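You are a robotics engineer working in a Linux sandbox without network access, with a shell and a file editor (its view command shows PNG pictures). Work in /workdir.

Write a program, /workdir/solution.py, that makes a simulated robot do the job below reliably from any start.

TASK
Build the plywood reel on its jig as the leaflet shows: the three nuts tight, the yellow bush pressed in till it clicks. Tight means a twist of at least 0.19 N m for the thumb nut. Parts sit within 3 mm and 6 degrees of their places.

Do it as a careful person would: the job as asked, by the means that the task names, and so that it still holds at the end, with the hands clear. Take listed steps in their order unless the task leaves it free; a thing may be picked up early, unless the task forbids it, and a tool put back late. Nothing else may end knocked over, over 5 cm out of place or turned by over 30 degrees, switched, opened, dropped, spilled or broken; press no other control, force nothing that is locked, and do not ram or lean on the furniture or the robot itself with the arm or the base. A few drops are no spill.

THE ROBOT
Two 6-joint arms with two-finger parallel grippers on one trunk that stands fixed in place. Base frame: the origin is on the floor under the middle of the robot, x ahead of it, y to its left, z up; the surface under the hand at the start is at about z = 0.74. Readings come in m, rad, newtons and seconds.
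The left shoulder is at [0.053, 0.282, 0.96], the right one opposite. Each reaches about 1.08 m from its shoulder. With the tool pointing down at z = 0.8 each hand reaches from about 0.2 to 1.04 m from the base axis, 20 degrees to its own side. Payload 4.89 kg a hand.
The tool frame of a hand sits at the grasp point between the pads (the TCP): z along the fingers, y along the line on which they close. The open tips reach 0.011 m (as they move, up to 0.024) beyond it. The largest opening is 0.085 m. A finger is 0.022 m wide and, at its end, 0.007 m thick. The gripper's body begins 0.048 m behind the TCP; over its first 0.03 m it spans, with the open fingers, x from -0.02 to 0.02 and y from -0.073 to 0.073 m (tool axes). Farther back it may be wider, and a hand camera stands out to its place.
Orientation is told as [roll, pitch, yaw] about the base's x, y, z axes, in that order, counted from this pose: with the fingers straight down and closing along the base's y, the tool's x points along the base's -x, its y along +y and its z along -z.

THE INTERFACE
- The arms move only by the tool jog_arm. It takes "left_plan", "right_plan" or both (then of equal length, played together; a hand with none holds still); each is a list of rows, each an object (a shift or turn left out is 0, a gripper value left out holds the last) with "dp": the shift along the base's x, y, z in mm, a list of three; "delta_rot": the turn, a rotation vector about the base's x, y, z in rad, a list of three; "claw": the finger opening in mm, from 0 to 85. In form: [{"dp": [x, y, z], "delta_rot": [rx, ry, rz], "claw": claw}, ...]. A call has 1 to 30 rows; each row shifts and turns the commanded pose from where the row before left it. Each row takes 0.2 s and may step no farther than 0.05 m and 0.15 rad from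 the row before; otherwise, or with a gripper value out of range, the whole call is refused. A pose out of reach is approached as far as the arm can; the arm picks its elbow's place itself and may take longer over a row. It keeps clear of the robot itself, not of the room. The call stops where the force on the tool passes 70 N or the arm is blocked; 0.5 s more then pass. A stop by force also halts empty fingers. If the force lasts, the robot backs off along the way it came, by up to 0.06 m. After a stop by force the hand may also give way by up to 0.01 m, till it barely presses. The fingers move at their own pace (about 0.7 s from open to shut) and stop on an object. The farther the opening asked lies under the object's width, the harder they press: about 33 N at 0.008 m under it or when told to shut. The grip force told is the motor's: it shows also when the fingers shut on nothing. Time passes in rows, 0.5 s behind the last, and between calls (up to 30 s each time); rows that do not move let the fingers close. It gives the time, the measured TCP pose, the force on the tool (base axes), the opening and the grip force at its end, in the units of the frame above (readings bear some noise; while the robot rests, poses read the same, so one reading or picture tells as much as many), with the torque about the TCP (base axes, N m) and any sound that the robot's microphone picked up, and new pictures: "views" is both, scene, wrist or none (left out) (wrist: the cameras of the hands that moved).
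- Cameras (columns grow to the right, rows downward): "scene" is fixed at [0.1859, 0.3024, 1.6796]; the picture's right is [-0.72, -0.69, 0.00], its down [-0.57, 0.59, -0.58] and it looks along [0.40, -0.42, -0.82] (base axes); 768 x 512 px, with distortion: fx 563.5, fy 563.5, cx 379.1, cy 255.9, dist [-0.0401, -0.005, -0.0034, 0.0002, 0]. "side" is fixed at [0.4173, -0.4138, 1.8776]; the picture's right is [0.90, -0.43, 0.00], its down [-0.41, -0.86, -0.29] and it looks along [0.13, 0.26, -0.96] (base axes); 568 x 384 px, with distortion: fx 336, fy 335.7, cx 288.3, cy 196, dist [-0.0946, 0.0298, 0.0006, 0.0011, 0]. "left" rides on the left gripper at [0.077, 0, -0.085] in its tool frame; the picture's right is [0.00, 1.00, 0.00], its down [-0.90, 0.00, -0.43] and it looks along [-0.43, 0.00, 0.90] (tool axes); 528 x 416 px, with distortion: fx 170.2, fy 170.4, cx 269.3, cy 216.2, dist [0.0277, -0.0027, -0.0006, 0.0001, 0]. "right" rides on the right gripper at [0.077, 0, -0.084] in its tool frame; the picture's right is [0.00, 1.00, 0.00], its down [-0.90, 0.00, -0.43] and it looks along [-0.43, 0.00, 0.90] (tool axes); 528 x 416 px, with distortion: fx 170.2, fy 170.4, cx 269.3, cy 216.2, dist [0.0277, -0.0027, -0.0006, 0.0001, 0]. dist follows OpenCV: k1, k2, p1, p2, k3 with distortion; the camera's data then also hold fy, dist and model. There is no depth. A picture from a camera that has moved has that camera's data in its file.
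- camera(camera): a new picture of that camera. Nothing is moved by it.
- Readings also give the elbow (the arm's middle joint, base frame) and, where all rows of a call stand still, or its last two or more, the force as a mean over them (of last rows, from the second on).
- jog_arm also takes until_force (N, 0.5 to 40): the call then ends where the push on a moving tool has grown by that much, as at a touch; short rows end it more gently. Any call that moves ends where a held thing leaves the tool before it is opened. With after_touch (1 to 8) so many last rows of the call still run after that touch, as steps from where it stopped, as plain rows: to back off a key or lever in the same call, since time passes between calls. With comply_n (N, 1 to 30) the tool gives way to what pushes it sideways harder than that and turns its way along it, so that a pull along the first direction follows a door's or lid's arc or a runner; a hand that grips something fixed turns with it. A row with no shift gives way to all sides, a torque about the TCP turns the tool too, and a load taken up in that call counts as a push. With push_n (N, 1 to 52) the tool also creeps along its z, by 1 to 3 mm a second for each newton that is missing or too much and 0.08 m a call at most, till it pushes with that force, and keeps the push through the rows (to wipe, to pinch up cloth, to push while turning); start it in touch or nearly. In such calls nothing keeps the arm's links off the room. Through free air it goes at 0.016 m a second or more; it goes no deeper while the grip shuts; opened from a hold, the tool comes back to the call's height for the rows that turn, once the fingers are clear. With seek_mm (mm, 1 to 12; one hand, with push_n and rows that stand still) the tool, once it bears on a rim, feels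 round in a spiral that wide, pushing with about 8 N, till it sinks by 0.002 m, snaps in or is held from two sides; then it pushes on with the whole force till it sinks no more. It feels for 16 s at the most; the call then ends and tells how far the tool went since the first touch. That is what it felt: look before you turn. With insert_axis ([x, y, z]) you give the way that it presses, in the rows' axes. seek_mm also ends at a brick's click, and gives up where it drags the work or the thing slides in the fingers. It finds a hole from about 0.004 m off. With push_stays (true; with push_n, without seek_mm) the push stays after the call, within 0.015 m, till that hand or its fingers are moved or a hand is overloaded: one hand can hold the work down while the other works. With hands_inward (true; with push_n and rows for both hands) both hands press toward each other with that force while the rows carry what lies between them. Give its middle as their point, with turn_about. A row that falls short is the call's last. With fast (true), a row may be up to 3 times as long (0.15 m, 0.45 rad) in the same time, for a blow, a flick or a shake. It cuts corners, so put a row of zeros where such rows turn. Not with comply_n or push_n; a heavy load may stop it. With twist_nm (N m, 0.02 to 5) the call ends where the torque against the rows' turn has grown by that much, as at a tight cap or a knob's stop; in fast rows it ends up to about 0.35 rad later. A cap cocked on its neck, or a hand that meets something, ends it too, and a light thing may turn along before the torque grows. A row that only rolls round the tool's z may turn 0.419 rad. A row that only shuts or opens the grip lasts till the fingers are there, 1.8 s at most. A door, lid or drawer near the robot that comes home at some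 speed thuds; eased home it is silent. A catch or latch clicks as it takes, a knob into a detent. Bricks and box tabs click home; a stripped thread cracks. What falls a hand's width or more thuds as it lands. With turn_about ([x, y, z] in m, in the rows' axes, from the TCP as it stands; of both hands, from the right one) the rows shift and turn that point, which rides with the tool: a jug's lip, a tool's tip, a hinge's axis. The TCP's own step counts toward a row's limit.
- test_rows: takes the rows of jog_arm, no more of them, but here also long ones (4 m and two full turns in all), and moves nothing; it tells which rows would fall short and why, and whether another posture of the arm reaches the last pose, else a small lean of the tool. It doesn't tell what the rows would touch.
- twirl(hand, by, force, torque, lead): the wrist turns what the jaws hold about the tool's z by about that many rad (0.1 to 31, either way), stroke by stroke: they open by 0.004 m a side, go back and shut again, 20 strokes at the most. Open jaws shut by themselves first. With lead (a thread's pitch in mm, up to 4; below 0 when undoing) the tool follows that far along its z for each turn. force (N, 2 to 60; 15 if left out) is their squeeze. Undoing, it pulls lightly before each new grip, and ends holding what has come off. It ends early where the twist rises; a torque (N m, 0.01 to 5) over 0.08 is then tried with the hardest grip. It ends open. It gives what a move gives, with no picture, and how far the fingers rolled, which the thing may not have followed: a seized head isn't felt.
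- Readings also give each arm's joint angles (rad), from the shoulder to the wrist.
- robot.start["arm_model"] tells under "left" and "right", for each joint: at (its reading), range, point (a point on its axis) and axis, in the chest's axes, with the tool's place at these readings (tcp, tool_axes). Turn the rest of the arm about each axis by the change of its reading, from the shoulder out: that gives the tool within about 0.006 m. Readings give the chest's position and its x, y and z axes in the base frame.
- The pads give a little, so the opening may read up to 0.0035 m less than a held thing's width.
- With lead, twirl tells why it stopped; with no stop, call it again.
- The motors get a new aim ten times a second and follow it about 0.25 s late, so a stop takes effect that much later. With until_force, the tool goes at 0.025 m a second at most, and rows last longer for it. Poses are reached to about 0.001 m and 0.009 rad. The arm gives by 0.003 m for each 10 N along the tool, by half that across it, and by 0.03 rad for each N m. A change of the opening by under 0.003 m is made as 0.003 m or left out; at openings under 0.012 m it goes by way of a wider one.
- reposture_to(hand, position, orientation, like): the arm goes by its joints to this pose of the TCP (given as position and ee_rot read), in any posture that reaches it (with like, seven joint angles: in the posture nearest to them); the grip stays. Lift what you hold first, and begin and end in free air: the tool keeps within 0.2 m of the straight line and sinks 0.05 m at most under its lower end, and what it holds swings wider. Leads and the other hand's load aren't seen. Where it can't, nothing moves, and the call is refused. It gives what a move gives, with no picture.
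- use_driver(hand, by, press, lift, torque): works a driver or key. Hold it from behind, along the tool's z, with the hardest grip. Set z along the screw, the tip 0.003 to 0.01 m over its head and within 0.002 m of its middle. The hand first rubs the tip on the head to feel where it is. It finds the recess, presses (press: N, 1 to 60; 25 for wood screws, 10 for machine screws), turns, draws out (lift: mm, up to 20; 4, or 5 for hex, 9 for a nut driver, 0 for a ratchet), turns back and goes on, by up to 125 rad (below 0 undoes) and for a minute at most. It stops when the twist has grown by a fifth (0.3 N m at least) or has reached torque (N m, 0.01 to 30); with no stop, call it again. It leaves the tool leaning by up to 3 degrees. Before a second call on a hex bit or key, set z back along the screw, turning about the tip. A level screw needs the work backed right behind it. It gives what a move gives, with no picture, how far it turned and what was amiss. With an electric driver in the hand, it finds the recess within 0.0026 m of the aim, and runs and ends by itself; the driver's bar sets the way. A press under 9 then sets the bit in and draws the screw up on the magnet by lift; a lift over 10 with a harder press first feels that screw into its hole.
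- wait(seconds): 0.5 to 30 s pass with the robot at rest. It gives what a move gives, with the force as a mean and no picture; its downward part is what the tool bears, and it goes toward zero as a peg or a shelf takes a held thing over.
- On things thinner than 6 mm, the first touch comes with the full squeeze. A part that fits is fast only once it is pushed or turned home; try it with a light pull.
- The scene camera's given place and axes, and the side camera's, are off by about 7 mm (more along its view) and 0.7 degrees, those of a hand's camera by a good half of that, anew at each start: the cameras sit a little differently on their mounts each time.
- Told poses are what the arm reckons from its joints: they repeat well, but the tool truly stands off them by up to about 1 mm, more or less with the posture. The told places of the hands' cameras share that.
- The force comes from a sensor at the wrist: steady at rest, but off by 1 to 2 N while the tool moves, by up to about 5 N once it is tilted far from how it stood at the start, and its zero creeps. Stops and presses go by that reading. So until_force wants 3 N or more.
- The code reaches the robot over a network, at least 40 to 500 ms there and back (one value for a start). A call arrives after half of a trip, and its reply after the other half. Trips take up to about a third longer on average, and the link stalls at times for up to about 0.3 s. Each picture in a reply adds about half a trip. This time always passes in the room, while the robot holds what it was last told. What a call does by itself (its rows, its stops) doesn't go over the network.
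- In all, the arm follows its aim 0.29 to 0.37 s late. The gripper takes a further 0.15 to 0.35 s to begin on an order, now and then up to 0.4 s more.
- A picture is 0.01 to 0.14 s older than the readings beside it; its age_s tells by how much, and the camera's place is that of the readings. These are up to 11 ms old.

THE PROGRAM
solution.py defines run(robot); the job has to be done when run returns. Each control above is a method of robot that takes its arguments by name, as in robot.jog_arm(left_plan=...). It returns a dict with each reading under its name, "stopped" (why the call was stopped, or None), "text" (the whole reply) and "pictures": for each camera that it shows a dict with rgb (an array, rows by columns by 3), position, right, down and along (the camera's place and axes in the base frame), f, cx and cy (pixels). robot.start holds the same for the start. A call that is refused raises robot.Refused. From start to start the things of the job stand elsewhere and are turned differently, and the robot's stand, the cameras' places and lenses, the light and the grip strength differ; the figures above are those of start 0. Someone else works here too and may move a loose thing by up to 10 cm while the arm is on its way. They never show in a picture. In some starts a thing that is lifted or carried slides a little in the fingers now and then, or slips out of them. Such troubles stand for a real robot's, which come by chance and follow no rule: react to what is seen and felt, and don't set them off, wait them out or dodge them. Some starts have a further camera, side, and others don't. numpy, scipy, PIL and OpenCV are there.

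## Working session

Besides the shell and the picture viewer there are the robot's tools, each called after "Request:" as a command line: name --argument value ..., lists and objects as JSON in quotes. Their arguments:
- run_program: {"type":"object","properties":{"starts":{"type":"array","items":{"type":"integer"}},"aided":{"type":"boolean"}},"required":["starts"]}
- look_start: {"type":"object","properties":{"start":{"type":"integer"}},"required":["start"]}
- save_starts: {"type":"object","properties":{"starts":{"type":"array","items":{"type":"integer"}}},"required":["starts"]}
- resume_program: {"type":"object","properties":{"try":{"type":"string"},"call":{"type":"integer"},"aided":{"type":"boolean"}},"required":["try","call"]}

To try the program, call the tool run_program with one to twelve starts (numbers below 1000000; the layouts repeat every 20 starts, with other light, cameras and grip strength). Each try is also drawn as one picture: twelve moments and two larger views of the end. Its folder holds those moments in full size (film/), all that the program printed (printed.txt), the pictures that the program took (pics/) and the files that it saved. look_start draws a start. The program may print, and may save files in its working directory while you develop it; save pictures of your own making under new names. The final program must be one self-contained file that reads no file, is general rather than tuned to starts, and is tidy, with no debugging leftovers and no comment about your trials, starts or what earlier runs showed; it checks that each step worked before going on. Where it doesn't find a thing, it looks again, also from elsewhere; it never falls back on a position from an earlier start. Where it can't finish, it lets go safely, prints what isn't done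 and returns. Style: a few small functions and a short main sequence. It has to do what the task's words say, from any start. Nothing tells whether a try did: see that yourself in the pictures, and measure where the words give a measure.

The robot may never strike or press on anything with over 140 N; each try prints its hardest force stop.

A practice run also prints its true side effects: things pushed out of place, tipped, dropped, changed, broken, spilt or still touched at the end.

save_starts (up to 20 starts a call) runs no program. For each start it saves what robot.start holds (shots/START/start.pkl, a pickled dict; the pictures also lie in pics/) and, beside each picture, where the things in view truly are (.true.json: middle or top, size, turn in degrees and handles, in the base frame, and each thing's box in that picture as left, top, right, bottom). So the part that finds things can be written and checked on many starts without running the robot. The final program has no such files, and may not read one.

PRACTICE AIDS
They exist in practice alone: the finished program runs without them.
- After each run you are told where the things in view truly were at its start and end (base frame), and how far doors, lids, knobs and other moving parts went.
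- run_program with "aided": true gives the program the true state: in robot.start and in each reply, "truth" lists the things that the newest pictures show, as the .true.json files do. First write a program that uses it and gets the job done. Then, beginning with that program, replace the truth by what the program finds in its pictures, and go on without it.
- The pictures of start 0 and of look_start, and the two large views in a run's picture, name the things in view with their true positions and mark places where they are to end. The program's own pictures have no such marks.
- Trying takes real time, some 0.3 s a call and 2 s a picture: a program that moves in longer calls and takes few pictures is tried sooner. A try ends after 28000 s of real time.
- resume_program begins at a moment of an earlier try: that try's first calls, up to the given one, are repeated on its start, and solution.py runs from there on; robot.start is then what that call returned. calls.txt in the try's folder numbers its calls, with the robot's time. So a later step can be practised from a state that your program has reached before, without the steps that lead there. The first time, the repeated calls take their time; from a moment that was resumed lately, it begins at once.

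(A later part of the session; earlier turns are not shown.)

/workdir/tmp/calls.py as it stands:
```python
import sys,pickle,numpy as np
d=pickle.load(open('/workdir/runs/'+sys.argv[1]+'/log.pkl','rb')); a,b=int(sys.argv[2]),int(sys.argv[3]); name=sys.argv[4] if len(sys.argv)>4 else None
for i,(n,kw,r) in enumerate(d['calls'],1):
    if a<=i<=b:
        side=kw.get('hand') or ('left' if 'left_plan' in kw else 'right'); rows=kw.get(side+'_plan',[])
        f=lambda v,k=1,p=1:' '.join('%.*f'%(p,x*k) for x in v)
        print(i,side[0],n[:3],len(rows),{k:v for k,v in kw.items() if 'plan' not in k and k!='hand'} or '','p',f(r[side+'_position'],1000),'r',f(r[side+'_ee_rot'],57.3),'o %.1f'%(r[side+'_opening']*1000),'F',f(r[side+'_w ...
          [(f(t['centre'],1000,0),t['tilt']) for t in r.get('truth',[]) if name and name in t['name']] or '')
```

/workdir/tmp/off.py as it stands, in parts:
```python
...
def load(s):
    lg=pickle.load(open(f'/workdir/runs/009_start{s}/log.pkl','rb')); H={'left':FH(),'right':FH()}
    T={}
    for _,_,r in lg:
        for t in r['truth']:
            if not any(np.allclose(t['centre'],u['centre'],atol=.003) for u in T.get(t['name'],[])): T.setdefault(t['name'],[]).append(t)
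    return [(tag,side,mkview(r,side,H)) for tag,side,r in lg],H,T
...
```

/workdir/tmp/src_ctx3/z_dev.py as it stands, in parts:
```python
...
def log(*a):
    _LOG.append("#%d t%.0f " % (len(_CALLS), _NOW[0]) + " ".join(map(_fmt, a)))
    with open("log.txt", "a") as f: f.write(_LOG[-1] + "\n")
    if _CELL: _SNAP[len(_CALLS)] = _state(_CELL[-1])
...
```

Request:
run_program --starts '[100,101,102,103,104,105,106,107,108,109,110,111]' --aided true

```text
start 100: the program ran to its end; ended at 1786 s after 500 calls; force stops 0; side effects: none; picture: runs/017_start100/film.png
truly, at the start (base frame, m): barrel stave middle [0.623, 0.195, 0.796], turned 0.0 degrees; barrel stave middle [0.623, 0.095, 0.796], turned 0.0 degrees; barrel stave middle [0.685, 0.195, 0.796], turned 0.0 degrees; barrel stave middle [0.685, 0.095, 0.796], turned 0.0 degrees; barrel stave middle [0.747, 0.195, 0.796], turned 0.0 degrees; barrel stave middle [0.747, 0.095, 0.796], turned 0.0 degrees; arbor tube middle [0.518, 0.24, 0.79], turned 137.0 degrees; upper reel flange middle [0.763, -0.527, 0.759], turned -179.0 degrees; thumb nut middle [0.562, -0.368, 0.75], turned 157.0 degrees; thumb nut middle [0.633, -0.359, 0.75], turned -23.0 degrees; thumb nut middle [0.502, -0.405, 0.75], turned -139.0 degrees; arbor bush middle [0.525, 0.066, 0.752], turned -97.0 degrees; lower reel flange middle [0.675, -0.15, 0.818], turned -90.0 degrees; leaflet middle [1.021, -0.23, 0.873], turned -88.0 degrees
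truly, at the end (base frame, m): barrel stave middle [0.619, -0.118, 0.806], turned 150.0 degrees; barrel stave middle [0.733, -0.118, 0.806], turned 30.0 degrees; barrel stave middle [0.675, -0.085, 0.806], turned 90.0 degrees; barrel stave middle [0.676, -0.216, 0.806], turned -90.0 degrees; barrel stave middle [0.619, -0.183, 0.806], turned -150.0 degrees; barrel stave middle [0.733, -0.183, 0.806], turned -30.0 degrees; arbor tube middle [0.676, -0.151, 0.806], turned 139.0 degrees; upper reel flange middle [0.676, -0.15, 0.869], turned 150.0 degrees; thumb nut middle [0.648, -0.103, 0.878], turned 131.0 degrees; thumb nut middle [0.731, -0.151, 0.878], turned -33.0 degrees; thumb nut middle [0.648, -0.198, 0.878], turned -162.0 degrees; arbor bush middle [0.676, -0.15, 0.887], turned -99.0 degrees
RETRY 393 the right arm was stopped
RETRY 428 the left arm was stopped
RETRY 459 the right arm was stopped
The reel is built.
retries 3 real 2867 s

start 101: the program ran to its end; ended at 1216 s after 473 calls; force stops 0; side effects: none; picture: runs/017_start101/film.png
truly, at the start (base frame, m): barrel stave middle [0.523, 0.295, 0.796], turned 0.0 degrees; barrel stave middle [0.523, 0.195, 0.796], turned 0.0 degrees; barrel stave middle [0.585, 0.295, 0.796], turned 0.0 degrees; barrel stave middle [0.585, 0.195, 0.796], turned 0.0 degrees; barrel stave middle [0.647, 0.295, 0.796], turned 0.0 degrees; barrel stave middle [0.647, 0.195, 0.796], turned 0.0 degrees; arbor tube middle [0.457, 0.322, 0.79], turned 95.0 degrees; upper reel flange middle [0.618, -0.342, 0.759], turned -83.0 degrees; thumb nut middle [0.744, -0.099, 0.75], turned 106.0 degrees; thumb nut middle [0.426, -0.403, 0.75], turned -2.0 degrees; thumb nut middle [0.404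, -0.211, 0.75], turned 87.0 degrees; arbor bush middle [0.469, 0.19, 0.752], turned 42.0 degrees; lower reel flange middle [0.575, -0.05, 0.818], turned -90.0 degrees; leaflet middle [0.918, -0.073, 0.873], turned -91.0 degrees
truly, at the end (base frame, m): barrel stave middle [0.517, -0.017, 0.806], turned 149.0 degrees; barrel stave middle [0.632, -0.016, 0.806], turned 30.0 degrees; barrel stave middle [0.575, 0.016, 0.806], turned 89.0 degrees; barrel stave middle [0.574, -0.116, 0.806], turned -90.0 degrees; barrel stave middle [0.517, -0.083, 0.806], turned -151.0 degrees; barrel stave middle [0.632, -0.083, 0.806], turned -30.0 degrees; arbor tube middle [0.574, -0.05, 0.806], turned 98.0 degrees; upper reel flange middle [0.575, -0.05, 0.869], turned -90.0 degrees; thumb nut middle [0.499, -0.378, 0.753], turned -166.0 degrees; thumb nut middle [0.547, -0.002, 0.884], turned -23.0 degrees; thumb nut middle [0.629, -0.05, 0.884], turned 81.0 degrees; arbor bush middle [0.469, 0.19, 0.752], turned 42.0 degrees
RETRY 229 the upper flange slipped out of the fingers
RETRY 350 the nut slipped out of the fingers
RETRY 391 no nut is found that a hand can take to its place
RETRY 416 no nut is found that a hand can take to its place
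RETRY 443 no nut is found that a hand can take to its place
RETRY 470 no nut is found that a hand can take to its place
Stopped: no nut is found that a hand can take to its place
Not done: mount nut 3, tighten nut 1, tighten nut 2, tighten nut 3, mount bush, press bush
retries 6 real 1705 s

start 102: the program ran to its end; ended at 1492 s after 458 calls; force stops 0; side effects: none; picture: runs/017_start102/film.png
truly, at the start (base frame, m): barrel stave middle [0.623, 0.395, 0.796], turned 0.0 degrees; barrel stave middle [0.623, 0.295, 0.796], turned 0.0 degrees; barrel stave middle [0.685, 0.395, 0.796], turned 0.0 degrees; barrel stave middle [0.685, 0.295, 0.796], turned 0.0 degrees; barrel stave middle [0.747, 0.395, 0.796], turned 0.0 degrees; barrel stave middle [0.747, 0.295, 0.796], turned 0.0 degrees; arbor tube middle [0.501, 0.133, 0.79], turned 174.0 degrees; upper reel flange middle [0.729, -0.297, 0.759], turned 176.0 degrees; thumb nut middle [0.509, -0.086, 0.75], turned -109.0 degrees; thumb nut middle [0.549, -0.307, 0.75], turned 0.0 degrees; thumb nut middle [0.625, -0.125, 0.75], turned 44.0 degrees; arbor bush middle [0.803, 0.413, 0.752], turned 12.0 degrees; lower reel flange middle [0.675, 0.05, 0.818], turned -90.0 degrees
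truly, at the end (base frame, m): barrel stave middle [0.617, 0.083, 0.806], turned 150.0 degrees; barrel stave middle [0.732, 0.082, 0.806], turned 30.0 degrees; barrel stave middle [0.675, 0.116, 0.806], turned 90.0 degrees; barrel stave middle [0.675, -0.016, 0.806], turned -90.0 degrees; barrel stave middle [0.618, 0.017, 0.806], turned -150.0 degrees; barrel stave middle [0.731, 0.017, 0.806], turned -30.0 degrees; arbor tube middle [0.674, 0.05, 0.806], turned 176.0 degrees; upper reel flange middle [0.674, 0.05, 0.869], turned 150.0 degrees; thumb nut middle [0.647, 0.097, 0.878], turned -151.0 degrees; thumb nut middle [0.647, 0.002, 0.878], turned -6.0 degrees; thumb nut middle [0.73, 0.05, 0.878], turned 12.0 degrees; arbor bush middle [0.674, 0.05, 0.887], turned 11.0 degrees
RETRY 386 the left arm was stopped
RETRY 417 the right arm was stopped
The reel is built.
retries 2 real 2366 s

start 103: the program ran to its end; ended at 1826 s after 611 calls; force stops 1, the hardest at 76 N; side effects: none; picture: runs/017_start103/film.png
truly, at the start (base frame, m): barrel stave middle [0.573, 0.345, 0.796], turned 0.0 degrees; barrel stave middle [0.573, 0.245, 0.796], turned 0.0 degrees; barrel stave middle [0.635, 0.345, 0.796], turned 0.0 degrees; barrel stave middle [0.635, 0.245, 0.796], turned 0.0 degrees; barrel stave middle [0.697, 0.345, 0.796], turned 0.0 degrees; barrel stave middle [0.697, 0.245, 0.796], turned 0.0 degrees; arbor tube middle [0.456, 0.291, 0.79], turned -171.0 degrees; upper reel flange middle [0.642, -0.336, 0.759], turned -80.0 degrees; thumb nut middle [0.565, -0.157, 0.75], turned 153.0 degrees; thumb nut middle [0.446, -0.004, 0.75], turned 141.0 degrees; thumb nut middle [0.458, -0.157, 0.75], turned 179.0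 degrees; arbor bush middle [0.773, 0.245, 0.752], turned -127.0 degrees; lower reel flange middle [0.625, 0.0, 0.818], turned -90.0 degrees
truly, at the end (base frame, m): barrel stave middle [0.567, 0.033, 0.806], turned 150.0 degrees; barrel stave middle [0.681, 0.034, 0.806], turned 30.0 degrees; barrel stave middle [0.625, 0.066, 0.806], turned 89.0 degrees; barrel stave middle [0.625, -0.066, 0.806], turned -90.0 degrees; barrel stave middle [0.566, -0.032, 0.806], turned -150.0 degrees; barrel stave middle [0.681, -0.032, 0.806], turned -30.0 degrees; arbor tube middle [0.624, 0.0, 0.806], turned -173.0 degrees; upper reel flange middle [0.625, 0.0, 0.869], turned -90.0 degrees; thumb nut middle [0.597, -0.047, 0.878], turned 63.0 degrees; thumb nut middle [0.679, 0.0, 0.878], turned 89.0 degrees; thumb nut middle [0.597, 0.048, 0.878], turned 147.0 degrees; arbor bush middle [0.625, 0.0, 0.887], turned -137.0 degrees
RETRY 220 the upper flange slipped out of the fingers
RETRY 443 the left arm was stopped
RETRY 474 the right arm was stopped
RETRY 509 the left arm was stopped
RETRY 540 the right arm was stopped
RETRY 575 the left arm was stopped
The reel is built.
retries 6 real 2999 s

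start 104: the program ran to its end; ended at 1961 s after 661 calls; force stops 0; side effects: none; picture: runs/017_start104/film.png
truly, at the start (base frame, m): barrel stave middle [0.623, 0.345, 0.796], turned 0.0 degrees; barrel stave middle [0.623, 0.245, 0.796], turned 0.0 degrees; barrel stave middle [0.685, 0.345, 0.796], turned 0.0 degrees; barrel stave middle [0.685, 0.245, 0.796], turned 0.0 degrees; barrel stave middle [0.747, 0.345, 0.796], turned 0.0 degrees; barrel stave middle [0.747, 0.245, 0.796], turned 0.0 degrees; arbor tube middle [0.578, 0.394, 0.79], turned -26.0 degrees; upper reel flange middle [0.722, -0.377, 0.759], turned 22.0 degrees; thumb nut middle [0.505, -0.048, 0.75], turned 34.0 degrees; thumb nut middle [0.559, -0.182, 0.75], turned 58.0 degrees; thumb nut middle [0.509, -0.233, 0.75], turned 155.0 degrees; arbor bush middle [0.803, 0.471, 0.752], turned 138.0 degrees; lower reel flange middle [0.675, 0.0, 0.818], turned -90.0 degrees
truly, at the end (base frame, m): barrel stave middle [0.618, 0.033, 0.806], turned 151.0 degrees; barrel stave middle [0.733, 0.033, 0.806], turned 30.0 degrees; barrel stave middle [0.675, 0.066, 0.806], turned 90.0 degrees; barrel stave middle [0.676, -0.066, 0.806], turned -90.0 degrees; barrel stave middle [0.618, -0.033, 0.806], turned -150.0 degrees; barrel stave middle [0.732, -0.033, 0.806], turned -30.0 degrees; arbor tube middle [0.676, 0.0, 0.806], turned -27.0 degrees; upper reel flange middle [0.676, 0.0, 0.869], turned 30.0 degrees; thumb nut middle [0.648, -0.048, 0.878], turned 17.0 degrees; thumb nut middle [0.731, 0.0, 0.878], turned 23.0 degrees; thumb nut middle [0.648, 0.047, 0.878], turned 110.0 degrees; arbor bush middle [0.676, 0.0, 0.886], turned 140.0 degrees
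RETRY 460 the left arm was stopped
RETRY 491 the right arm was stopped
RETRY 526 the left arm was stopped
RETRY 557 the right arm was stopped
RETRY 592 the left arm was stopped
RETRY 623 the right arm was stopped
RETRY 658 the left arm was stopped
Stopped: the left arm was stopped
Not done: press bush
retries 7 real 2924 s

start 105: the program ran to its end; ended at 1918 s after 662 calls; force stops 1, the hardest at 70 N; side effects: none; picture: runs/017_start105/film.png
truly, at the start (base frame, m): barrel stave middle [0.673, 0.295, 0.796], turned 0.0 degrees; barrel stave middle [0.673, 0.195, 0.796], turned 0.0 degrees; barrel stave middle [0.735, 0.295, 0.796], turned 0.0 degrees; barrel stave middle [0.735, 0.195, 0.796], turned 0.0 degrees; barrel stave middle [0.797, 0.295, 0.796], turned 0.0 degrees; barrel stave middle [0.797, 0.195, 0.796], turned 0.0 degrees; arbor tube middle [0.554, -0.06, 0.79], turned 21.0 degrees; upper reel flange middle [0.744, -0.324, 0.759], turned 4.0 degrees; thumb nut middle [0.565, -0.262, 0.75], turned -56.0 degrees; thumb nut middle [0.561, -0.175, 0.75], turned 139.0 degrees; thumb nut middle [0.562, -0.468, 0.75], turned 77.0 degrees; arbor bush middle [0.722, 0.418, 0.752], turned 11.0 degrees; lower reel flange middle [0.725, -0.05, 0.818], turned -90.0 degrees
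truly, at the end (base frame, m): barrel stave middle [0.726, 0.015, 0.806], turned 90.0 degrees; barrel stave middle [0.726, -0.117, 0.806], turned -90.0 degrees; barrel stave middle [0.668, -0.084, 0.806], turned -150.0 degrees; barrel stave middle [0.669, -0.018, 0.806], turned 150.0 degrees; barrel stave middle [0.782, -0.018, 0.806], turned 30.0 degrees; barrel stave middle [0.783, -0.083, 0.806], turned -30.0 degrees; arbor tube middle [0.726, -0.051, 0.806], turned 26.0 degrees; upper reel flange middle [0.726, -0.051, 0.869], turned 30.0 degrees; thumb nut middle [0.698, -0.003, 0.878], turned -116.0 degrees; thumb nut middle [0.781, -0.051, 0.878], turned 109.0 degrees; thumb nut middle [0.698, -0.098, 0.878], turned 76.0 degrees; arbor bush middle [0.726, -0.051, 0.886], turned 10.0 degrees
RETRY 108 the stave slipped out of the fingers
RETRY 459 the right arm was stopped
RETRY 494 the left arm was stopped
RETRY 525 the right arm was stopped
RETRY 560 the left arm was stopped
RETRY 591 the right arm was stopped
RETRY 626 the left arm was stopped
The reel is built.
retries 7 real 2831 s

start 106: the program ran to its end; ended at 1890 s after 650 calls; force stops 0; side effects: none; picture: runs/017_start106/film.png
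truly, at the start (base frame, m): barrel stave middle [0.623, 0.295, 0.796], turned 0.0 degrees; barrel stave middle [0.623, 0.195, 0.796], turned 0.0 degrees; barrel stave middle [0.685, 0.295, 0.796], turned 0.0 degrees; barrel stave middle [0.685, 0.195, 0.796], turned 0.0 degrees; barrel stave middle [0.747, 0.295, 0.796], turned 0.0 degrees; barrel stave middle [0.747, 0.195, 0.796], turned 0.0 degrees; arbor tube middle [0.534, 0.125, 0.79], turned 24.0 degrees; upper reel flange middle [0.755, -0.366, 0.759], turned -90.0 degrees; thumb nut middle [0.509, -0.084, 0.75], turned 83.0 degrees; thumb nut middle [0.518, -0.265, 0.75], turned -31.0 degrees; thumb nut middle [0.52, -0.189, 0.75], turned -31.0 degrees; arbor bush middle [0.566, 0.213, 0.752], turned -68.0 degrees; lower reel flange middle [0.675, -0.05, 0.818], turned -90.0 degrees
truly, at the end (base frame, m): barrel stave middle [0.617, -0.016, 0.806], turned 150.0 degrees; barrel stave middle [0.732, -0.016, 0.806], turned 30.0 degrees; barrel stave middle [0.675, 0.016, 0.806], turned 90.0 degrees; barrel stave middle [0.674, -0.116, 0.806], turned -90.0 degrees; barrel stave middle [0.617, -0.083, 0.806], turned -150.0 degrees; barrel stave middle [0.732, -0.083, 0.806], turned -30.0 degrees; arbor tube middle [0.675, -0.05, 0.806], turned 29.0 degrees; upper reel flange middle [0.675, -0.049, 0.869], turned -90.0 degrees; thumb nut middle [0.647, -0.098, 0.878], turned 61.0 degrees; thumb nut middle [0.647, -0.002, 0.878], turned -34.0 degrees; thumb nut middle [0.729, -0.05, 0.878], turned -78.0 degrees; arbor bush middle [0.675, -0.049, 0.886], turned -67.0 degrees
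RETRY 284 the nut is not where it was
RETRY 449 the right arm was stopped
RETRY 484 the left arm was stopped
RETRY 515 the right arm was stopped
RETRY 550 the left arm was stopped
RETRY 581 the right arm was stopped
RETRY 616 the left arm was stopped
RETRY 647 the right arm was stopped
Stopped: the right arm was stopped
Not done: press bush
retries 8 real 3057 s

start 107: the program ran to its end; ended at 2343 s after 714 calls; force stops 2, the hardest at 80 N; side effects: none; picture: runs/017_start107/film.png
truly, at the start (base frame, m): barrel stave middle [0.623, 0.195, 0.796], turned 0.0 degrees; barrel stave middle [0.623, 0.095, 0.796], turned 0.0 degrees; barrel stave middle [0.685, 0.195, 0.796], turned 0.0 degrees; barrel stave middle [0.685, 0.095, 0.796], turned 0.0 degrees; barrel stave middle [0.747, 0.195, 0.796], turned 0.0 degrees; barrel stave middle [0.747, 0.095, 0.796], turned 0.0 degrees; arbor tube middle [0.54, 0.083, 0.79], turned -178.0 degrees; upper reel flange middle [0.8, -0.56, 0.759], turned 159.0 degrees; thumb nut middle [0.76, -0.305, 0.75], turned -166.0 degrees; thumb nut middle [0.599, -0.448, 0.75], turned 9.0 degrees; thumb nut middle [0.554, -0.5, 0.75], turned -31.0 degrees; arbor bush middle [0.906, 0.173, 0.752], turned -18.0 degrees; lower reel flange middle [0.675, -0.15, 0.818], turned -90.0 degrees; leaflet middle [0.922, -0.14, 0.873], turned -93.0 degrees
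truly, at the end (base frame, m): barrel stave middle [0.675, -0.084, 0.806], turned 91.0 degrees; barrel stave middle [0.676, -0.216, 0.806], turned -90.0 degrees; barrel stave middle [0.618, -0.184, 0.806], turned -150.0 degrees; barrel stave middle [0.733, -0.183, 0.806], turned -30.0 degrees; barrel stave middle [0.732, -0.117, 0.806], turned 31.0 degrees; barrel stave middle [0.618, -0.117, 0.806], turned 150.0 degrees; arbor tube middle [0.675, -0.15, 0.806], turned -176.0 degrees; upper reel flange middle [0.675, -0.149, 0.869], turned 150.0 degrees; thumb nut middle [0.648, -0.198, 0.878], turned 65.0 degrees; thumb nut middle [0.73, -0.15, 0.878], turned -1.0 degrees; thumb nut middle [0.648, -0.102, 0.878], turned -85.0 degrees; arbor bush middle [0.675, -0.15, 0.886], turned 41.0 degrees
RETRY 83 the stave slipped out of the fingers
RETRY 144 the stave slipped out of the fingers
RETRY 300 the stave slipped out of the fingers
RETRY 564 the bush is not where it was
RETRY 643 the right arm was stopped
RETRY 678 the left arm was stopped
The reel is built.
retries 6 real 3330 s

start 108: the program ran to its end; ended at 1542 s after 522 calls; force stops 0; side effects: none; picture: runs/017_start108/film.png
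truly, at the start (base frame, m): barrel stave middle [0.673, 0.295, 0.796], turned 0.0 degrees; barrel stave middle [0.673, 0.195, 0.796], turned 0.0 degrees; barrel stave middle [0.735, 0.295, 0.796], turned 0.0 degrees; barrel stave middle [0.735, 0.195, 0.796], turned 0.0 degrees; barrel stave middle [0.797, 0.295, 0.796], turned 0.0 degrees; barrel stave middle [0.797, 0.195, 0.796], turned 0.0 degrees; arbor tube middle [0.707, 0.378, 0.79], turned -51.0 degrees; upper reel flange middle [0.753, -0.367, 0.759], turned -64.0 degrees; thumb nut middle [0.552, -0.186, 0.75], turned 129.0 degrees; thumb nut middle [0.55, -0.273, 0.75], turned 44.0 degrees; thumb nut middle [0.557, -0.141, 0.75], turned -88.0 degrees; arbor bush middle [0.64, 0.113, 0.752], turned 118.0 degrees; lower reel flange middle [0.725, -0.05, 0.818], turned -90.0 degrees
truly, at the end (base frame, m): barrel stave middle [0.668, -0.018, 0.806], turned 150.0 degrees; barrel stave middle [0.782, -0.018, 0.806], turned 30.0 degrees; barrel stave middle [0.725, 0.016, 0.806], turned 90.0 degrees; barrel stave middle [0.725, -0.116, 0.806], turned -90.0 degrees; barrel stave middle [0.667, -0.083, 0.806], turned -151.0 degrees; barrel stave middle [0.782, -0.083, 0.806], turned -30.0 degrees; arbor tube middle [0.725, -0.051, 0.806], turned -113.0 degrees; upper reel flange middle [0.725, -0.05, 0.869], turned -90.0 degrees; thumb nut middle [0.698, -0.003, 0.878], turned 138.0 degrees; thumb nut middle [0.697, -0.098, 0.878], turned 7.0 degrees; thumb nut middle [0.78, -0.051, 0.878], turned -133.0 degrees; arbor bush middle [0.725, -0.05, 0.886], turned -135.0 degrees
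RETRY 415 the right arm was stopped
RETRY 450 the left arm was stopped
RETRY 481 the right arm was stopped
The reel is built.
retries 3 real 2397 s

start 109: the program ran to its end; ended at 2145 s after 704 calls; force stops 0; side effects: none; picture: runs/017_start109/film.png
truly, at the start (base frame, m): barrel stave middle [0.623, 0.195, 0.796], turned 0.0 degrees; barrel stave middle [0.623, 0.095, 0.796], turned 0.0 degrees; barrel stave middle [0.685, 0.195, 0.796], turned 0.0 degrees; barrel stave middle [0.685, 0.095, 0.796], turned 0.0 degrees; barrel stave middle [0.747, 0.195, 0.796], turned 0.0 degrees; barrel stave middle [0.747, 0.095, 0.796], turned 0.0 degrees; arbor tube middle [0.503, -0.079, 0.79], turned 90.0 degrees; upper reel flange middle [0.714, -0.425, 0.759], turned 94.0 degrees; thumb nut middle [0.485, -0.291, 0.75], turned 113.0 degrees; thumb nut middle [0.53, -0.529, 0.75], turned -20.0 degrees; thumb nut middle [0.506, -0.419, 0.75], turned -118.0 degrees; arbor bush middle [0.806, 0.207, 0.752], turned 130.0 degrees; lower reel flange middle [0.675, -0.15, 0.818], turned -90.0 degrees
truly, at the end (base frame, m): barrel stave middle [0.618, -0.117, 0.806], turned 150.0 degrees; barrel stave middle [0.733, -0.117, 0.806], turned 30.0 degrees; barrel stave middle [0.676, -0.084, 0.806], turned 90.0 degrees; barrel stave middle [0.675, -0.216, 0.806], turned -91.0 degrees; barrel stave middle [0.618, -0.182, 0.806], turned -150.0 degrees; barrel stave middle [0.733, -0.182, 0.806], turned -30.0 degrees; arbor tube middle [0.675, -0.15, 0.806], turned 98.0 degrees; upper reel flange middle [0.675, -0.149, 0.869], turned 150.0 degrees; thumb nut middle [0.73, -0.15, 0.878], turned 101.0 degrees; thumb nut middle [0.648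, -0.197, 0.878], turned -80.0 degrees; thumb nut middle [0.648, -0.102, 0.878], turned -145.0 degrees; arbor bush middle [0.675, -0.149, 0.886], turned -152.0 degrees
RETRY 388 the bush slipped out of the fingers
RETRY 442 the bush is not where it was
RETRY 503 the right arm was stopped
RETRY 538 the left arm was stopped
RETRY 569 the right arm was stopped
RETRY 604 the left arm was stopped
RETRY 635 the right arm was stopped
RETRY 670 the left arm was stopped
RETRY 701 the right arm was stopped
Stopped: the right arm was stopped
Not done: press bush
retries 9 real 3096 s

start 110: the program ran to its end; ended at 1618 s after 516 calls; force stops 1, the hardest at 99 N; side effects: none; picture: runs/017_start110/film.png
truly, at the start (base frame, m): barrel stave middle [0.673, 0.295, 0.796], turned 0.0 degrees; barrel stave middle [0.673, 0.195, 0.796], turned 0.0 degrees; barrel stave middle [0.735, 0.295, 0.796], turned 0.0 degrees; barrel stave middle [0.735, 0.195, 0.796], turned 0.0 degrees; barrel stave middle [0.797, 0.295, 0.796], turned 0.0 degrees; barrel stave middle [0.797, 0.195, 0.796], turned 0.0 degrees; arbor tube middle [0.583, 0.393, 0.79], turned 91.0 degrees; upper reel flange middle [0.793, -0.389, 0.759], turned -163.0 degrees; thumb nut middle [0.559, -0.296, 0.75], turned -105.0 degrees; thumb nut middle [0.555, -0.447, 0.75], turned 57.0 degrees; thumb nut middle [0.566, -0.186, 0.75], turned -116.0 degrees; arbor bush middle [0.559, 0.125, 0.752], turned -141.0 degrees; lower reel flange middle [0.725, -0.05, 0.818], turned -90.0 degrees
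truly, at the end (base frame, m): barrel stave middle [0.668, -0.017, 0.806], turned 150.0 degrees; barrel stave middle [0.782, -0.017, 0.806], turned 30.0 degrees; barrel stave middle [0.725, 0.015, 0.806], turned 90.0 degrees; barrel stave middle [0.725, -0.116, 0.806], turned -90.0 degrees; barrel stave middle [0.667, -0.084, 0.806], turned -150.0 degrees; barrel stave middle [0.782, -0.084, 0.806], turned -31.0 degrees; arbor tube middle [0.725, -0.051, 0.806], turned 92.0 degrees; upper reel flange middle [0.724, -0.05, 0.869], turned 150.0 degrees; thumb nut middle [0.697, -0.003, 0.878], turned -127.0 degrees; thumb nut middle [0.697, -0.098, 0.878], turned 14.0 degrees; thumb nut middle [0.78, -0.051, 0.878], turned -129.0 degrees; arbor bush middle [0.724, -0.05, 0.886], turned -140.0 degrees
RETRY 235 the upper flange slipped out of the fingers
RETRY 445 the right arm was stopped
RETRY 480 the left arm was stopped
The reel is built.
retries 3 real 2816 s

start 111: the program ran to its end; ended at 2014 s after 699 calls; force stops 0; side effects: none; picture: runs/017_start111/film.png
truly, at the start (base frame, m): barrel stave middle [0.573, 0.195, 0.796], turned 0.0 degrees; barrel stave middle [0.573, 0.095, 0.796], turned 0.0 degrees; barrel stave middle [0.635, 0.195, 0.796], turned 0.0 degrees; barrel stave middle [0.635, 0.095, 0.796], turned 0.0 degrees; barrel stave middle [0.697, 0.195, 0.796], turned 0.0 degrees; barrel stave middle [0.697, 0.095, 0.796], turned 0.0 degrees; arbor tube middle [0.495, 0.036, 0.79], turned -40.0 degrees; upper reel flange middle [0.687, -0.45, 0.759], turned 164.0 degrees; thumb nut middle [0.45, -0.536, 0.75], turned 66.0 degrees; thumb nut middle [0.456, -0.183, 0.75], turned 52.0 degrees; thumb nut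 middle [0.462, -0.324, 0.75], turned -55.0 degrees; arbor bush middle [0.453, -0.083, 0.752], turned 2.0 degrees; lower reel flange middle [0.625, -0.15, 0.818], turned -90.0 degrees; leaflet middle [0.961, -0.23, 0.873], turned -88.0 degrees
truly, at the end (base frame, m): barrel stave middle [0.568, -0.118, 0.806], turned 150.0 degrees; barrel stave middle [0.682, -0.117, 0.806], turned 30.0 degrees; barrel stave middle [0.625, -0.084, 0.806], turned 90.0 degrees; barrel stave middle [0.626, -0.216, 0.806], turned -90.0 degrees; barrel stave middle [0.567, -0.183, 0.806], turned -150.0 degrees; barrel stave middle [0.683, -0.183, 0.806], turned -30.0 degrees; arbor tube middle [0.625, -0.15, 0.806], turned -43.0 degrees; upper reel flange middle [0.626, -0.15, 0.869], turned 150.0 degrees; thumb nut middle [0.598, -0.102, 0.878], turned 46.0 degrees; thumb nut middle [0.598, -0.198, 0.878], turned 40.0 degrees; thumb nut middle [0.68, -0.15, 0.878], turned -65.0 degrees; arbor bush middle [0.626, -0.15, 0.886], turned -13.0 degrees
RETRY 60 the tube slipped out of the fingers
RETRY 347 the nut slipped out of the fingers
RETRY 498 the right arm was stopped
RETRY 533 the left arm was stopped
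RETRY 564 the right arm was stopped
RETRY 599 the left arm was stopped
RETRY 630 the right arm was stopped
RETRY 665 the left arm was stopped
RETRY 696 the right arm was stopped
Stopped: the right arm was stopped
Not done: press bush
retries 9 real 3056 s
```

```bash
cd /workdir; python3 tmp/calls.py 017_start100 390 395 | cut -c1-170; python3 - <<'E'
import pickle
for s,n in ((100,393),(104,460),(111,498)):
    d=pickle.load(open(f'runs/017_start{s}/log.pkl','rb')); print(d['calls'][n-1][1], d['calls'][n-1][2]['stopped'])
E
grep -h "pressed" runs/017_start10[0249]/log.txt | cut -c1-100
```

```text
390 r jog 1  p 675.2 -151.0 932.6 r 0.2 -0.1 0.3 o 17.5 F 0.1 0.5 -0.2   
391 r jog 1 {'until_force': 8} p 674.6 -151.4 923.8 r 0.0 -0.2 -0.3 o 17.5 F 0.2 -0.3 2.3   
392 r jog 15 {'push_n': 52} p 674.4 -151.2 922.5 r 0.1 -0.5 -0.2 o 17.8 F -12.6 -2.3 53.0 snap  
393 r jog 1  p 675.2 -151.1 925.3 r -0.3 -0.1 -0.2 o 18.5 F 0.5 0.1 -0.1  stopped in row 1 (right hand): the held thing 
394 r jog 2  p 675.4 -151.3 965.0 r -0.2 -0.2 -0.2 o 18.5 F 0.5 -0.3 -1.1   
395 r jog 3  p 675.0 -151.3 1059.9 r -0.2 -0.2 -0.2 o 18.5 F 0.7 -0.2 -0.8   
{'right_plan': [{'dp': [0.0, 0.0, 30.000000000000025], 'delta_rot': [-2.140069698833125e-13, 9.7685046484561e-13, 4.047823740228232e-19]}]} stopped in row 1 (right hand): the held thing left the tool; the commanded pose is now the measured one
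{'left_plan': [{'dp': [0.0, 0.0, 30.000000000000025], 'delta_rot': [-5.145022360073503e-13, 8.574957035346995e-13, -8.163129055243654e-21]}]} stopped in row 1 (left hand): the held thing left the tool; the commanded pose is now the measured one
{'right_plan': [{'dp': [0.0, 0.0, 30.000000000000025], 'delta_rot': [-5.000000925331877e-15, 9.999920805957178e-13, -3.1223129292513948e-19]}]} stopped in row 1 (right hand): the held thing left the tool; the commanded pose is now the measured one
#392 t1551 pressed <0.7 0.1 2.2|-0.1 -0.5 0.2> ( snap)
#427 t1626 pressed <0.4 0.1 0.6|0.1 -0.6 -0.1> ( snap)
#458 t1693 pressed <0.1 0.7 2.1|0.4 -0.5 0.2> ( snap)
#493 t1772 pressed <0.3 -0.1 0.6|0.1 -0.5 0.3> ( snap)
#385 t1355 pressed <0.2 -1.1 0.9|-0.1 -0.3 -0.4> (snap )
#416 t1410 pressed <0.2 0.1 1.1|-0.0 -0.4 -0.4> (snap )
#451 t1479 pressed <0.2 -0.1 1.5|-0.4 -0.3 -0.4> (snap )
#459 t1550 pressed <-0.2 -0.4 0.5|-0.2 -0.3 -0.0> (snap )
#490 t1610 pressed <-0.6 -0.0 1.1|0.3 -0.4 0.2> (snap )
#525 t1684 pressed <-0.4 -0.7 0.3|-0.1 -0.5 -0.0> (snap )
#556 t1744 pressed <0.0 0.5 0.9|0.2 -0.6 0.2> (snap )
#591 t1818 pressed <0.0 -0.5 0.3|0.0 -0.6 0.1> (snap )
#622 t1877 pressed <0.1 -0.5 0.9|-0.0 -0.4 -0.1> (snap )
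#657 t1952 pressed <-0.5 -0.0 0.1|0.1 -0.3 0.0> (snap )
#502 t1721 pressed <0.7 0.1 0.7|0.1 -0.3 0.0> (thud snap)
#537 t1795 pressed <0.1 0.0 0.6|0.0 -0.5 0.1> (thud snap)
#568 t1857 pressed <0.3 -0.7 0.9|0.0 -0.3 0.1> (thud snap)
#603 t1933 pressed <1.2 0.0 0.6|0.3 -0.4 -0.2> (thud snap)
#634 t1995 pressed <-0.0 0.2 3.7|0.1 -0.2 -0.3> (thud snap)
#669 t2071 pressed <0.1 -0.1 0.8|-0.3 -0.5 0.1> (thud snap)
#700 t2137 pressed <-0.4 0.7 0.8|-0.0 -0.3 -0.1> (thud snap)
```

```bash
cd /workdir && grep -v "still there\|align\|found\|base " runs/017_start101/log.txt | cut -c1-150 | awk -F'[# ]' '$2>=226 && $2<=420' | grep -v "confirm.*0\.[789].$\|gripped\|lowered False"; python3 tmp/calls.py 017_start101 391 391 nut | cut -c1-250
```

```text
#229 t568 RETRY the upper flange slipped out of the fingers
#256 t622 best fit upper flange [0.618 -0.345 0.758] 0.12 0.79 0.88
#267 t677 best fit upper flange [0.618 -0.345 0.759] 0.03 0.81 0.91
#267 t677 STEP mount upper flange
#267 t677 pick right upper flange 1.34 35 <617.8 -344.7 784.9|-0.0 0.0 6.5> <574.7 -50.2 895.0|0.0 -0.0 0.0>
#278 t729 in hand upper flange <0.1 -0.2 -0.1|-0.2 -0.0 -0.0> 0.78 0.78 [0.0 0.0]
#287 t743 STEP mount nut 1
#287 t743 pick right nut 1.21 24.50 <403.1 -211.5 767.3|0.0 -0.1 -0.0> <630.7 -50.2 903.0|0.0 -0.0 0.0>
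#298 t766 in hand nut <1.5 -0.2 -1.7|-0.0 -0.1 0.0> 0.75 0.75 [0.0 0.0]
#306 t777 lowered True 13.13 (0.40 0.30 0.90)
#307 t783 sought  it sank and bears again, or is held fro 0.63 <-3.1 0.1 0.6|0.0 -0.2 -0.2>
#310 t787 STEP mount nut 2
#310 t787 pick right nut 1.33 24.50 <425.8 -403.6 768.1|0.1 -0.0 -0.6> <546.7 -1.7 903.0|0.0 0.0 -15.0>
#321 t812 in hand nut <-0.0 0.0 -0.1|-0.0 -0.0 -0.0> 0.70 0.70 [0.0 0.0]
#328 t822 STEP mount nut 3
#328 t822 plan_move nut [0.743 -0.100 0.749] 25 41
#328 t822 pick right nut 6.58 24.50 <747.2 -106.4 769.2|15.6 27.2 -58.1> <512.8 -400.0 770.5|0.0 30.0 0.0>
#339 t872 in hand nut <1.4 0.3 -1.7|0.0 -0.9 0.0> 0.78 0.77 [0.0 0.0]
#340 t876 set down True <0.1 0.1 1.2|0.3 -0.1 -0.4>
#343 t880 STEP mount nut 3
#343 t880 pick right nut 1.33 24.50 <504.7 -400.1 768.5|0.0 -0.0 0.0> <546.7 -98.7 903.0|0.0 0.0 -15.0>
#350 t894 RETRY the nut slipped out of the fingers
#378 t948 best fit nut [0.473 0.188 0.767] 129.57 0.39 0.57
#391 t998 best fit nut [0.472 0.187 0.768] 122.05 0.43 0.59
#391 t998 STEP mount nut 3
#391 t998 plan_move nut [0.472 0.187 0.768] 0 0
#416 t1076 STEP mount nut 3
#416 t1076 plan_move nut [0.472 0.187 0.768] 0 0
391 l jog 1 {'views': 'wrist'} p 515.8 139.0 949.9 r -0.1 0.1 126.1 o 85.3 F 0.3 0.3 -1.2   [('499 -378 753', 90), ('547 -2 884', 0), ('629 -50 884', 0)]
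```

```bash
cd /workdir && cat > tmp/stops.py <<'E'
import pickle,sys,glob,numpy as np
for p in sorted(glob.glob(f'/workdir/runs/{sys.argv[1]}*/log.pkl')):
    d=pickle.load(open(p,'rb'))
    for i,(n,kw,r) in enumerate(d['calls'],1):
        s=r['stopped'] or ''
        if s and 'push_n' not in kw and n=='jog_arm' and ('until_force' not in kw or 'left the' in s) and not d['calls'][i-2][1].get('push_n')==52:
            side='left' if 'left_plan' in kw else 'right'; rows=kw[side+'_plan']
            print(p.split('/')[3],i,side[0],len(rows),np.round(np.sum([x.get('dp',[0,0,0]) for x in rows],0)),np.round(np.array(r[side+'_position'])*1000),r.get('heard') or '',s[11:19],s[s.index(':')+2:][:130])
E
python3 tmp/stops.py 016; python3 tmp/stops.py 017; grep -h "best fit" runs/017*/log.txt | cut -c1-90 | paste - - | cut -c1-170
```

```text
016_start61 119 l 4 [  0.   0. 126.] [526. 194. 961.]  row 4 (l the held thing left the tool; the commanded pose is now the measured one
016_start63 79 l 6 [  -0.    0. -132.] [700. -42. 918.] thud row 4 (l the held thing left the tool; the commanded pose is now the measured one
016_start63 171 l 5 [   1.   -1. -108.] [504. 458. 900.] thud, thud row 4 (l the held thing left the tool; the commanded pose is now the measured one
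016_start74 85 r 5 [  0.   0. 162.] [700.  95. 949.]  row 4 (r the held thing left the tool; the commanded pose is now the measured one
017_start101 229 r 6 [  0.   0. 186.] [ 617. -344.  926.]  row 5 (r the held thing left the tool; the commanded pose is now the measured one
017_start101 350 r 6 [  0.   0. 186.] [ 505. -400.  955.] thud row 6 (r the held thing left the tool; the commanded pose is now the measured one
017_start103 220 r 6 [  0.   0. 186.] [ 643. -335.  948.]  row 6 (r the held thing left the tool; the commanded pose is now the measured one
017_start105 108 l 6 [  0.   0. 182.] [ 738.  195. 1017.] thud row 6 (l the held thing left the tool; the commanded pose is now the measured one
017_start107 83 r 6 [  -0.    0. -132.] [ 749. -190.  887.]  row 6 (r the force on the tool passed its limit at 70 N (the readings are from after the stop); the commanded pose is now the measured one
017_start107 144 r 2 [ 0.  0. 56.] [ 598. -355.  884.]  row 2 (r the held thing left the tool; the commanded pose is now the measured one
017_start107 300 r 2 [ 0.  0. 43.] [ 625. -349.  805.]  row 2 (r the held thing left the tool; the commanded pose is now the measured one
017_start109 388 l 6 [  0.   0. 188.] [804. 208. 966.] thud row 6 (l the held thing left the tool; the commanded pose is now the measured one
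017_start110 235 r 6 [  0.   0. 186.] [ 793. -390.  925.]  row 5 (r the held thing left the tool; the commanded pose is now the measured one
017_start111 60 r 6 [  0.   0. 187.] [493.  36. 993.]  row 6 (r the held thing left the tool; the commanded pose is now the measured one
017_start111 347 r 7 [  95. -217.   -1.] [ 545. -400.  818.]  row 7 (r the held thing left the tool; the commanded pose is now the measured one
#256 t622 best fit upper flange [0.618 -0.345 0.758] 0.12 0.79 0.88	#267 t677 best fit upper flange [0.618 -0.345 0.759] 0.03 0.81 0.91
#378 t948 best fit nut [0.473 0.188 0.767] 129.57 0.39 0.57	#391 t998 best fit nut [0.472 0.187 0.768] 122.05 0.43 0.59
#248 t504 best fit upper flange [0.643 -0.334 0.758] 0.17 0.78 0.87	#259 t556 best fit upper flange [0.643 -0.334 0.758] 0.18 0.80 0.90
#134 t322 best fit stave [0.861 0.073 0.755] 96.98 0.65 0.81	#147 t380 best fit stave [0.860 0.073 0.756] 82.60 0.70 0.89
#311 t628 best fit nut [0.510 -0.084 0.749] 5.81 0.64 0.84	#322 t670 best fit nut [0.510 -0.084 0.748] 5.30 0.69 0.91
#111 t297 best fit stave [0.764 -0.172 0.812] 179.32 0.73 0.84	#122 t351 best fit stave [0.764 -0.171 0.811] 0.78 0.74 0.85
#172 t481 best fit stave [0.661 -0.341 0.749] 89.98 0.71 0.85	#183 t536 best fit stave [0.661 -0.341 0.748] 89.91 0.75 0.88
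#327 t860 best fit stave [0.662 -0.342 0.749] 89.64 0.68 0.81	#338 t914 best fit stave [0.662 -0.342 0.748] 90.08 0.75 0.88
#589 t2032 best fit bush [0.942 0.102 0.751] 2.06 0.59 0.78	#602 t2080 best fit bush [0.943 0.102 0.751] 4.34 0.62 0.82
#414 t1457 best fit bush [0.869 0.183 0.759] 142.74 0.50 0.67	#427 t1504 best fit bush [0.876 0.182 0.752] 49.80 0.46 0.67
#467 t1615 best fit bush [0.599 -0.350 0.751] 1.77 0.63 0.82	#478 t1657 best fit bush [0.599 -0.350 0.751] 2.34 0.69 0.88
#263 t522 best fit upper flange [0.794 -0.391 0.758] 0.22 0.78 0.88	#274 t574 best fit upper flange [0.794 -0.391 0.758] 0.23 0.83 0.93
#88 t218 best fit tube [0.492 0.036 0.789] 0.35 0.60 0.90	#101 t276 best fit tube [0.493 0.036 0.789] 0.39 0.69 0.93
#375 t834 best fit nut [0.550 -0.398 0.750] 4.94 0.56 0.87	#386 t876 best fit nut [0.550 -0.399 0.749] 4.33 0.71 0.93
```

```bash
cd /workdir && python3 - <<'E'
import pickle,glob,numpy as np
for p in sorted(glob.glob('runs/01[67]*/log.pkl')):
    d=pickle.load(open(p,'rb'))
    for i,(n,kw,r) in enumerate(d['calls'],1):
        if 'passed its limit' in r['text']: print(p.split('/')[1],i,n,{k:v for k,v in kw.items() if 'plan' not in k},(r['stopped'] or '')[:110])
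E
grep -h -i "force\|limit" runs/017_start110/calls.txt | grep -v until | head -5 | cut -c1-200; python3 tmp/calls.py 017_start110 234 237 upper| cut -c1-170; python3 tmp/calls.py 017_start107 80 85 | cut -c1-130;  python3 tmp/calls.py 017_start107 81 84 stave | sed 's/.*\[(/[(/' | cut -c1-200; ls runs/017_start110
```

```text
016_start61 589 jog_arm {'push_n': 52} stopped in row 9 (left hand): the force on the tool passed its limit at 70 N (the readings are from after the 
016_start74 823 jog_arm {'push_n': 52} stopped in row 10 (left hand): the force on the tool passed its limit at 70 N (the readings are from after the
017_start103 605 jog_arm {'push_n': 52} stopped in row 9 (right hand): the force on the tool passed its limit at 76 N (the readings are from after the
017_start105 656 jog_arm {'push_n': 52} stopped in row 13 (right hand): the force on the tool passed its limit at 70 N (the readings are from after th
017_start107 83 jog_arm {} stopped in row 6 (right hand): the force on the tool passed its limit at 70 N (the readings are from after the
017_start107 708 jog_arm {'push_n': 52} stopped in row 15 (right hand): the force on the tool passed its limit at 80 N (the readings are from after th
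017_start110 510 jog_arm {'push_n': 52} stopped in row 9 (right hand): the force on the tool passed its limit at 99 N (the readings are from after the
234 r jog 2  p 793.2 -389.5 785.3 r 0.3 -0.4 1.6 o 36.0 F 0.2 0.6 0.5   [('793 -389 759', 0)]
235 r jog 6  p 793.4 -390.1 925.0 r 0.3 -0.5 1.6 o 0.0 F -0.5 0.9 -0.8  stopped in row 5 (right hand): the held thing [('794 -390 759', 0)]
236 r jog 2  p 793.3 -390.0 925.5 r 0.3 -0.4 1.6 o 12.8 F -0.6 0.6 -1.0   [('794 -390 759', 0)]
237 r jog 2  p 793.3 -389.8 965.7 r 0.3 -0.5 1.6 o 12.8 F -0.3 0.2 -0.4   [('794 -390 759', 0)]
80 r jog 2  p 750.3 95.3 834.4 r -0.4 0.1 90.4 o 11.2 F -0.1 -0.2 -0.1   
81 r jog 6  p 750.3 95.3 1016.4 r -0.4 0.1 90.4 o 11.2 F -0.4 -0.1 -1.1   
82 r jog 9  p 748.5 -191.3 1016.6 r 0.1 -0.5 59.6 o 11.2 F 0.7 0.3 -0.8   
83 r jog 6  p 748.8 -190.4 887.2 r -0.2 0.2 60.1 o 0.0 F -0.1 0.1 -0.1  stopped in row 6 (right hand): the force on t 
84 r jog 2  p 749.0 -190.5 887.2 r -0.2 0.2 60.1 o 12.8 F -0.8 -0.1 -0.3   
85 r jog 2  p 749.0 -190.6 926.8 r -0.2 0.2 60.1 o 12.8 F -0.3 -0.3 -0.5   
[('623 195 796', 0), ('623 95 796', 0), ('685 195 796', 0), ('685 95 796', 0), ('747 195 796', 0), ('748 94 978', 0)]
[('623 195 796', 0), ('623 95 796', 0), ('685 195 796', 0), ('685 95 796', 0), ('747 195 796', 0), ('746 -190 978', 1)]
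[('623 195 796', 0), ('623 95 796', 0), ('685 195 796', 0), ('685 95 796', 0), ('747 195 796', 0), ('763 -172 812', 2)]
[('623 195 796', 0), ('623 95 796', 0), ('685 195 796', 0), ('685 95 796', 0), ('747 195 796', 0), ('764 -172 812', 0)]
calls.txt
film
film.png
log.pkl
log.txt
pics
printed.txt
solution.py
```

```bash
cd /workdir && f() { grep -v "still there\|align\|found\|base " runs/017_start$1/log.txt | cut -c1-150 | awk -F'[# ]' -v a=$2 -v b=$3 '$2>=a && $2<=b' | grep -v "confirm.*0\.[789].$\|lowered False\|STEP"; }; f 107 122 146; f 107 280 302; f 107 555 640; echo; f 109 380 500; echo; f 106 276 330
```

```text
#122 t351 best fit stave [0.764 -0.171 0.811] 0.78 0.74 0.85
#122 t351 plan_move stave [0.764 -0.171 0.811] 802 39
#122 t351 pick right stave 2.45 70.70 <763.4 -171.0 851.0|-0.5 -0.6 -17.6> <594.9 -355.0 829.8|0.0 -0.0 0.0>
#129 t396 gripped stave right 70.70 <0.0 0.8 1.0|-0.1 0.2 0.3>
#133 t405 in hand stave <0.3 0.3 0.1|-0.0 0.1 -0.2> 0.81 0.81 [0.0 0.0]
#134 t408 set down True <0.6 -0.1 -0.1|0.2 -0.2 0.1>
#137 t413 pick right stave 6.32 11 <598.0 -354.7 828.6|-0.2 -0.2 90.3> <734.7 -185.1 845.0|0.0 0.0 60.0>
#143 t425 gripped stave right 11.20 <-0.8 0.0 0.5|0.1 0.0 0.4>
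#144 t427 RETRY the stave slipped out of the fingers
#290 t782 plan_move stave [0.661 -0.341 0.748] 3 0
#290 t782 pick right stave 3.95 70.70 <625.0 -349.3 760.8|-6.5 -1.0 15.4> <557.6 -355.0 761.3|0.0 -0.0 0.0>
#299 t807 gripped stave right 69.10 <-0.4 -0.4 -0.1|-0.9 -0.2 0.3>
#300 t808 RETRY the stave slipped out of the fingers
#555 t1958 twirled the twist at the wrist rose to the torque asked for <646.8 -197.4 896.9|21.5 178.7 0.0> None (fingers rolled: 0.0 strokes: 2)
#559 t1967 pick left bush 3.37 35.50 <904.9 173.3 777.4|-0.0 -0.0 -0.1> <674.5 -150.4 914.0|0.0 0.0 0.0>
#564 t1982 confirm bush <-0.1 0.5 -0.0|-0.0 -0.0 0.0> 0.00
#564 t1982 RETRY the bush is not where it was
#589 t2032 best fit bush [0.942 0.102 0.751] 2.06 0.59 0.78
#602 t2080 best fit bush [0.943 0.102 0.751] 4.34 0.62 0.82
#602 t2080 plan_move bush [0.943 0.102 0.751] 46 14
#602 t2080 pick left bush 5.88 35.50 <938.8 110.9 769.8|-18.7 -30.7 -68.3> <586.2 320.0 772.0|-0.0 -30.0 -0.0>
#610 t2124 gripped bush left 35.50 <1.2 -0.0 -0.5|-0.7 -1.2 0.5>
#614 t2132 in hand bush <-0.2 -0.0 0.0|0.1 0.5 -0.1> 0.72 0.72 [0.0 0.0]
#615 t2135 set down True <-0.0 -0.4 -0.8|-0.1 0.2 -0.3>
#618 t2140 pick left bush 3.04 35.50 <590.7 319.5 777.7|-0.0 -0.1 0.0> <674.5 -150.4 914.0|0.0 0.0 0.0>
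#624 t2151 gripped bush left 35.50 <0.6 -0.2 -0.2|-0.1 0.5 -0.0>
#628 t2160 in hand bush <0.2 0.1 -0.0|0.0 -0.4 0.0> 0.85 0.85 [0.0 0.0]

#387 t1404 gripped bush left 35.90 <-0.1 0.2 0.2|0.2 0.3 0.0>
#388 t1408 RETRY the bush slipped out of the fingers
#414 t1457 best fit bush [0.869 0.183 0.759] 142.74 0.50 0.67
#427 t1504 best fit bush [0.876 0.182 0.752] 49.80 0.46 0.67
#427 t1504 plan_move bush [0.876 0.182 0.752] 38 1
#427 t1504 pick left bush 7.85 35.50 <860.7 186.0 770.4|-4.0 -34.6 -12.7> <596.9 -351.7 776.4|-7.9 13.6 59.6>
#433 t1539 confirm bush <1.1 0.2 -0.1|0.4 0.4 0.1> 0.62
#434 t1542 gripped bush left 35.70 <1.4 -0.1 0.1|0.6 -0.3 -0.1>
#438 t1555 in hand bush <3.7 -0.0 0.2|-0.0 -5.9 -0.0> 0.67 0.62 [1.5 0.0]
#439 t1558 set down True <0.7 -0.3 2.8|0.0 -1.2 0.1>
#442 t1562 confirm bush <0.7 -0.8 -0.0|0.0 0.0 0.0> 0.16
#442 t1562 RETRY the bush is not where it was
#467 t1615 best fit bush [0.599 -0.350 0.751] 1.77 0.63 0.82
#478 t1657 best fit bush [0.599 -0.350 0.751] 2.34 0.69 0.88
#478 t1657 pick right bush 2.77 35.50 <597.9 -349.7 777.4|-0.9 -2.1 0.4> <673.9 -150.7 914.0|0.0 -0.0 -0.1>
#485 t1687 gripped bush right 35.70 <0.6 0.3 -0.8|0.3 0.1 0.0>
#489 t1694 in hand bush <-0.4 -0.6 0.8|-0.1 -0.1 -0.0> 0.77 0.76 [0.0 0.0]
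#493 t1700 lowered True 7.83 (0.00 0.00 -0.60)
#494 t1707 sought  it sank and bears again, or is held fro -3.17 <2.0 1.8 -3.2|-0.7 -0.0 1.0>

#278 t560 lowered True -0.50 (0.20 -1.10 -2.10)
#281 t563 plan_move nut [0.508 -0.085 0.743] 29 49
#281 t563 pick right nut 4.71 24.50 <502.7 -84.2 767.9|-0.6 -15.0 -4.8> <590.2 -400.0 774.9|-0.0 -15.0 -0.0>
#284 t583 confirm nut <0.1 1.1 0.1|-0.0 0.0 0.0> 0.26
#284 t583 RETRY the nut is not where it was
#311 t628 best fit nut [0.510 -0.084 0.749] 5.81 0.64 0.84
#322 t670 best fit nut [0.510 -0.084 0.748] 5.30 0.69 0.91
#322 t670 plan_move nut [0.510 -0.084 0.748] 112 50
#322 t670 pick left nut 3.73 24.50 <503.8 -84.1 769.6|0.0 -20.3 0.1> <591.0 -265.0 772.0|0.0 -15.0 0.0>
#330 t717 confirm nut <0.8 0.1 0.0|0.0 0.5 0.0> 0.63
```

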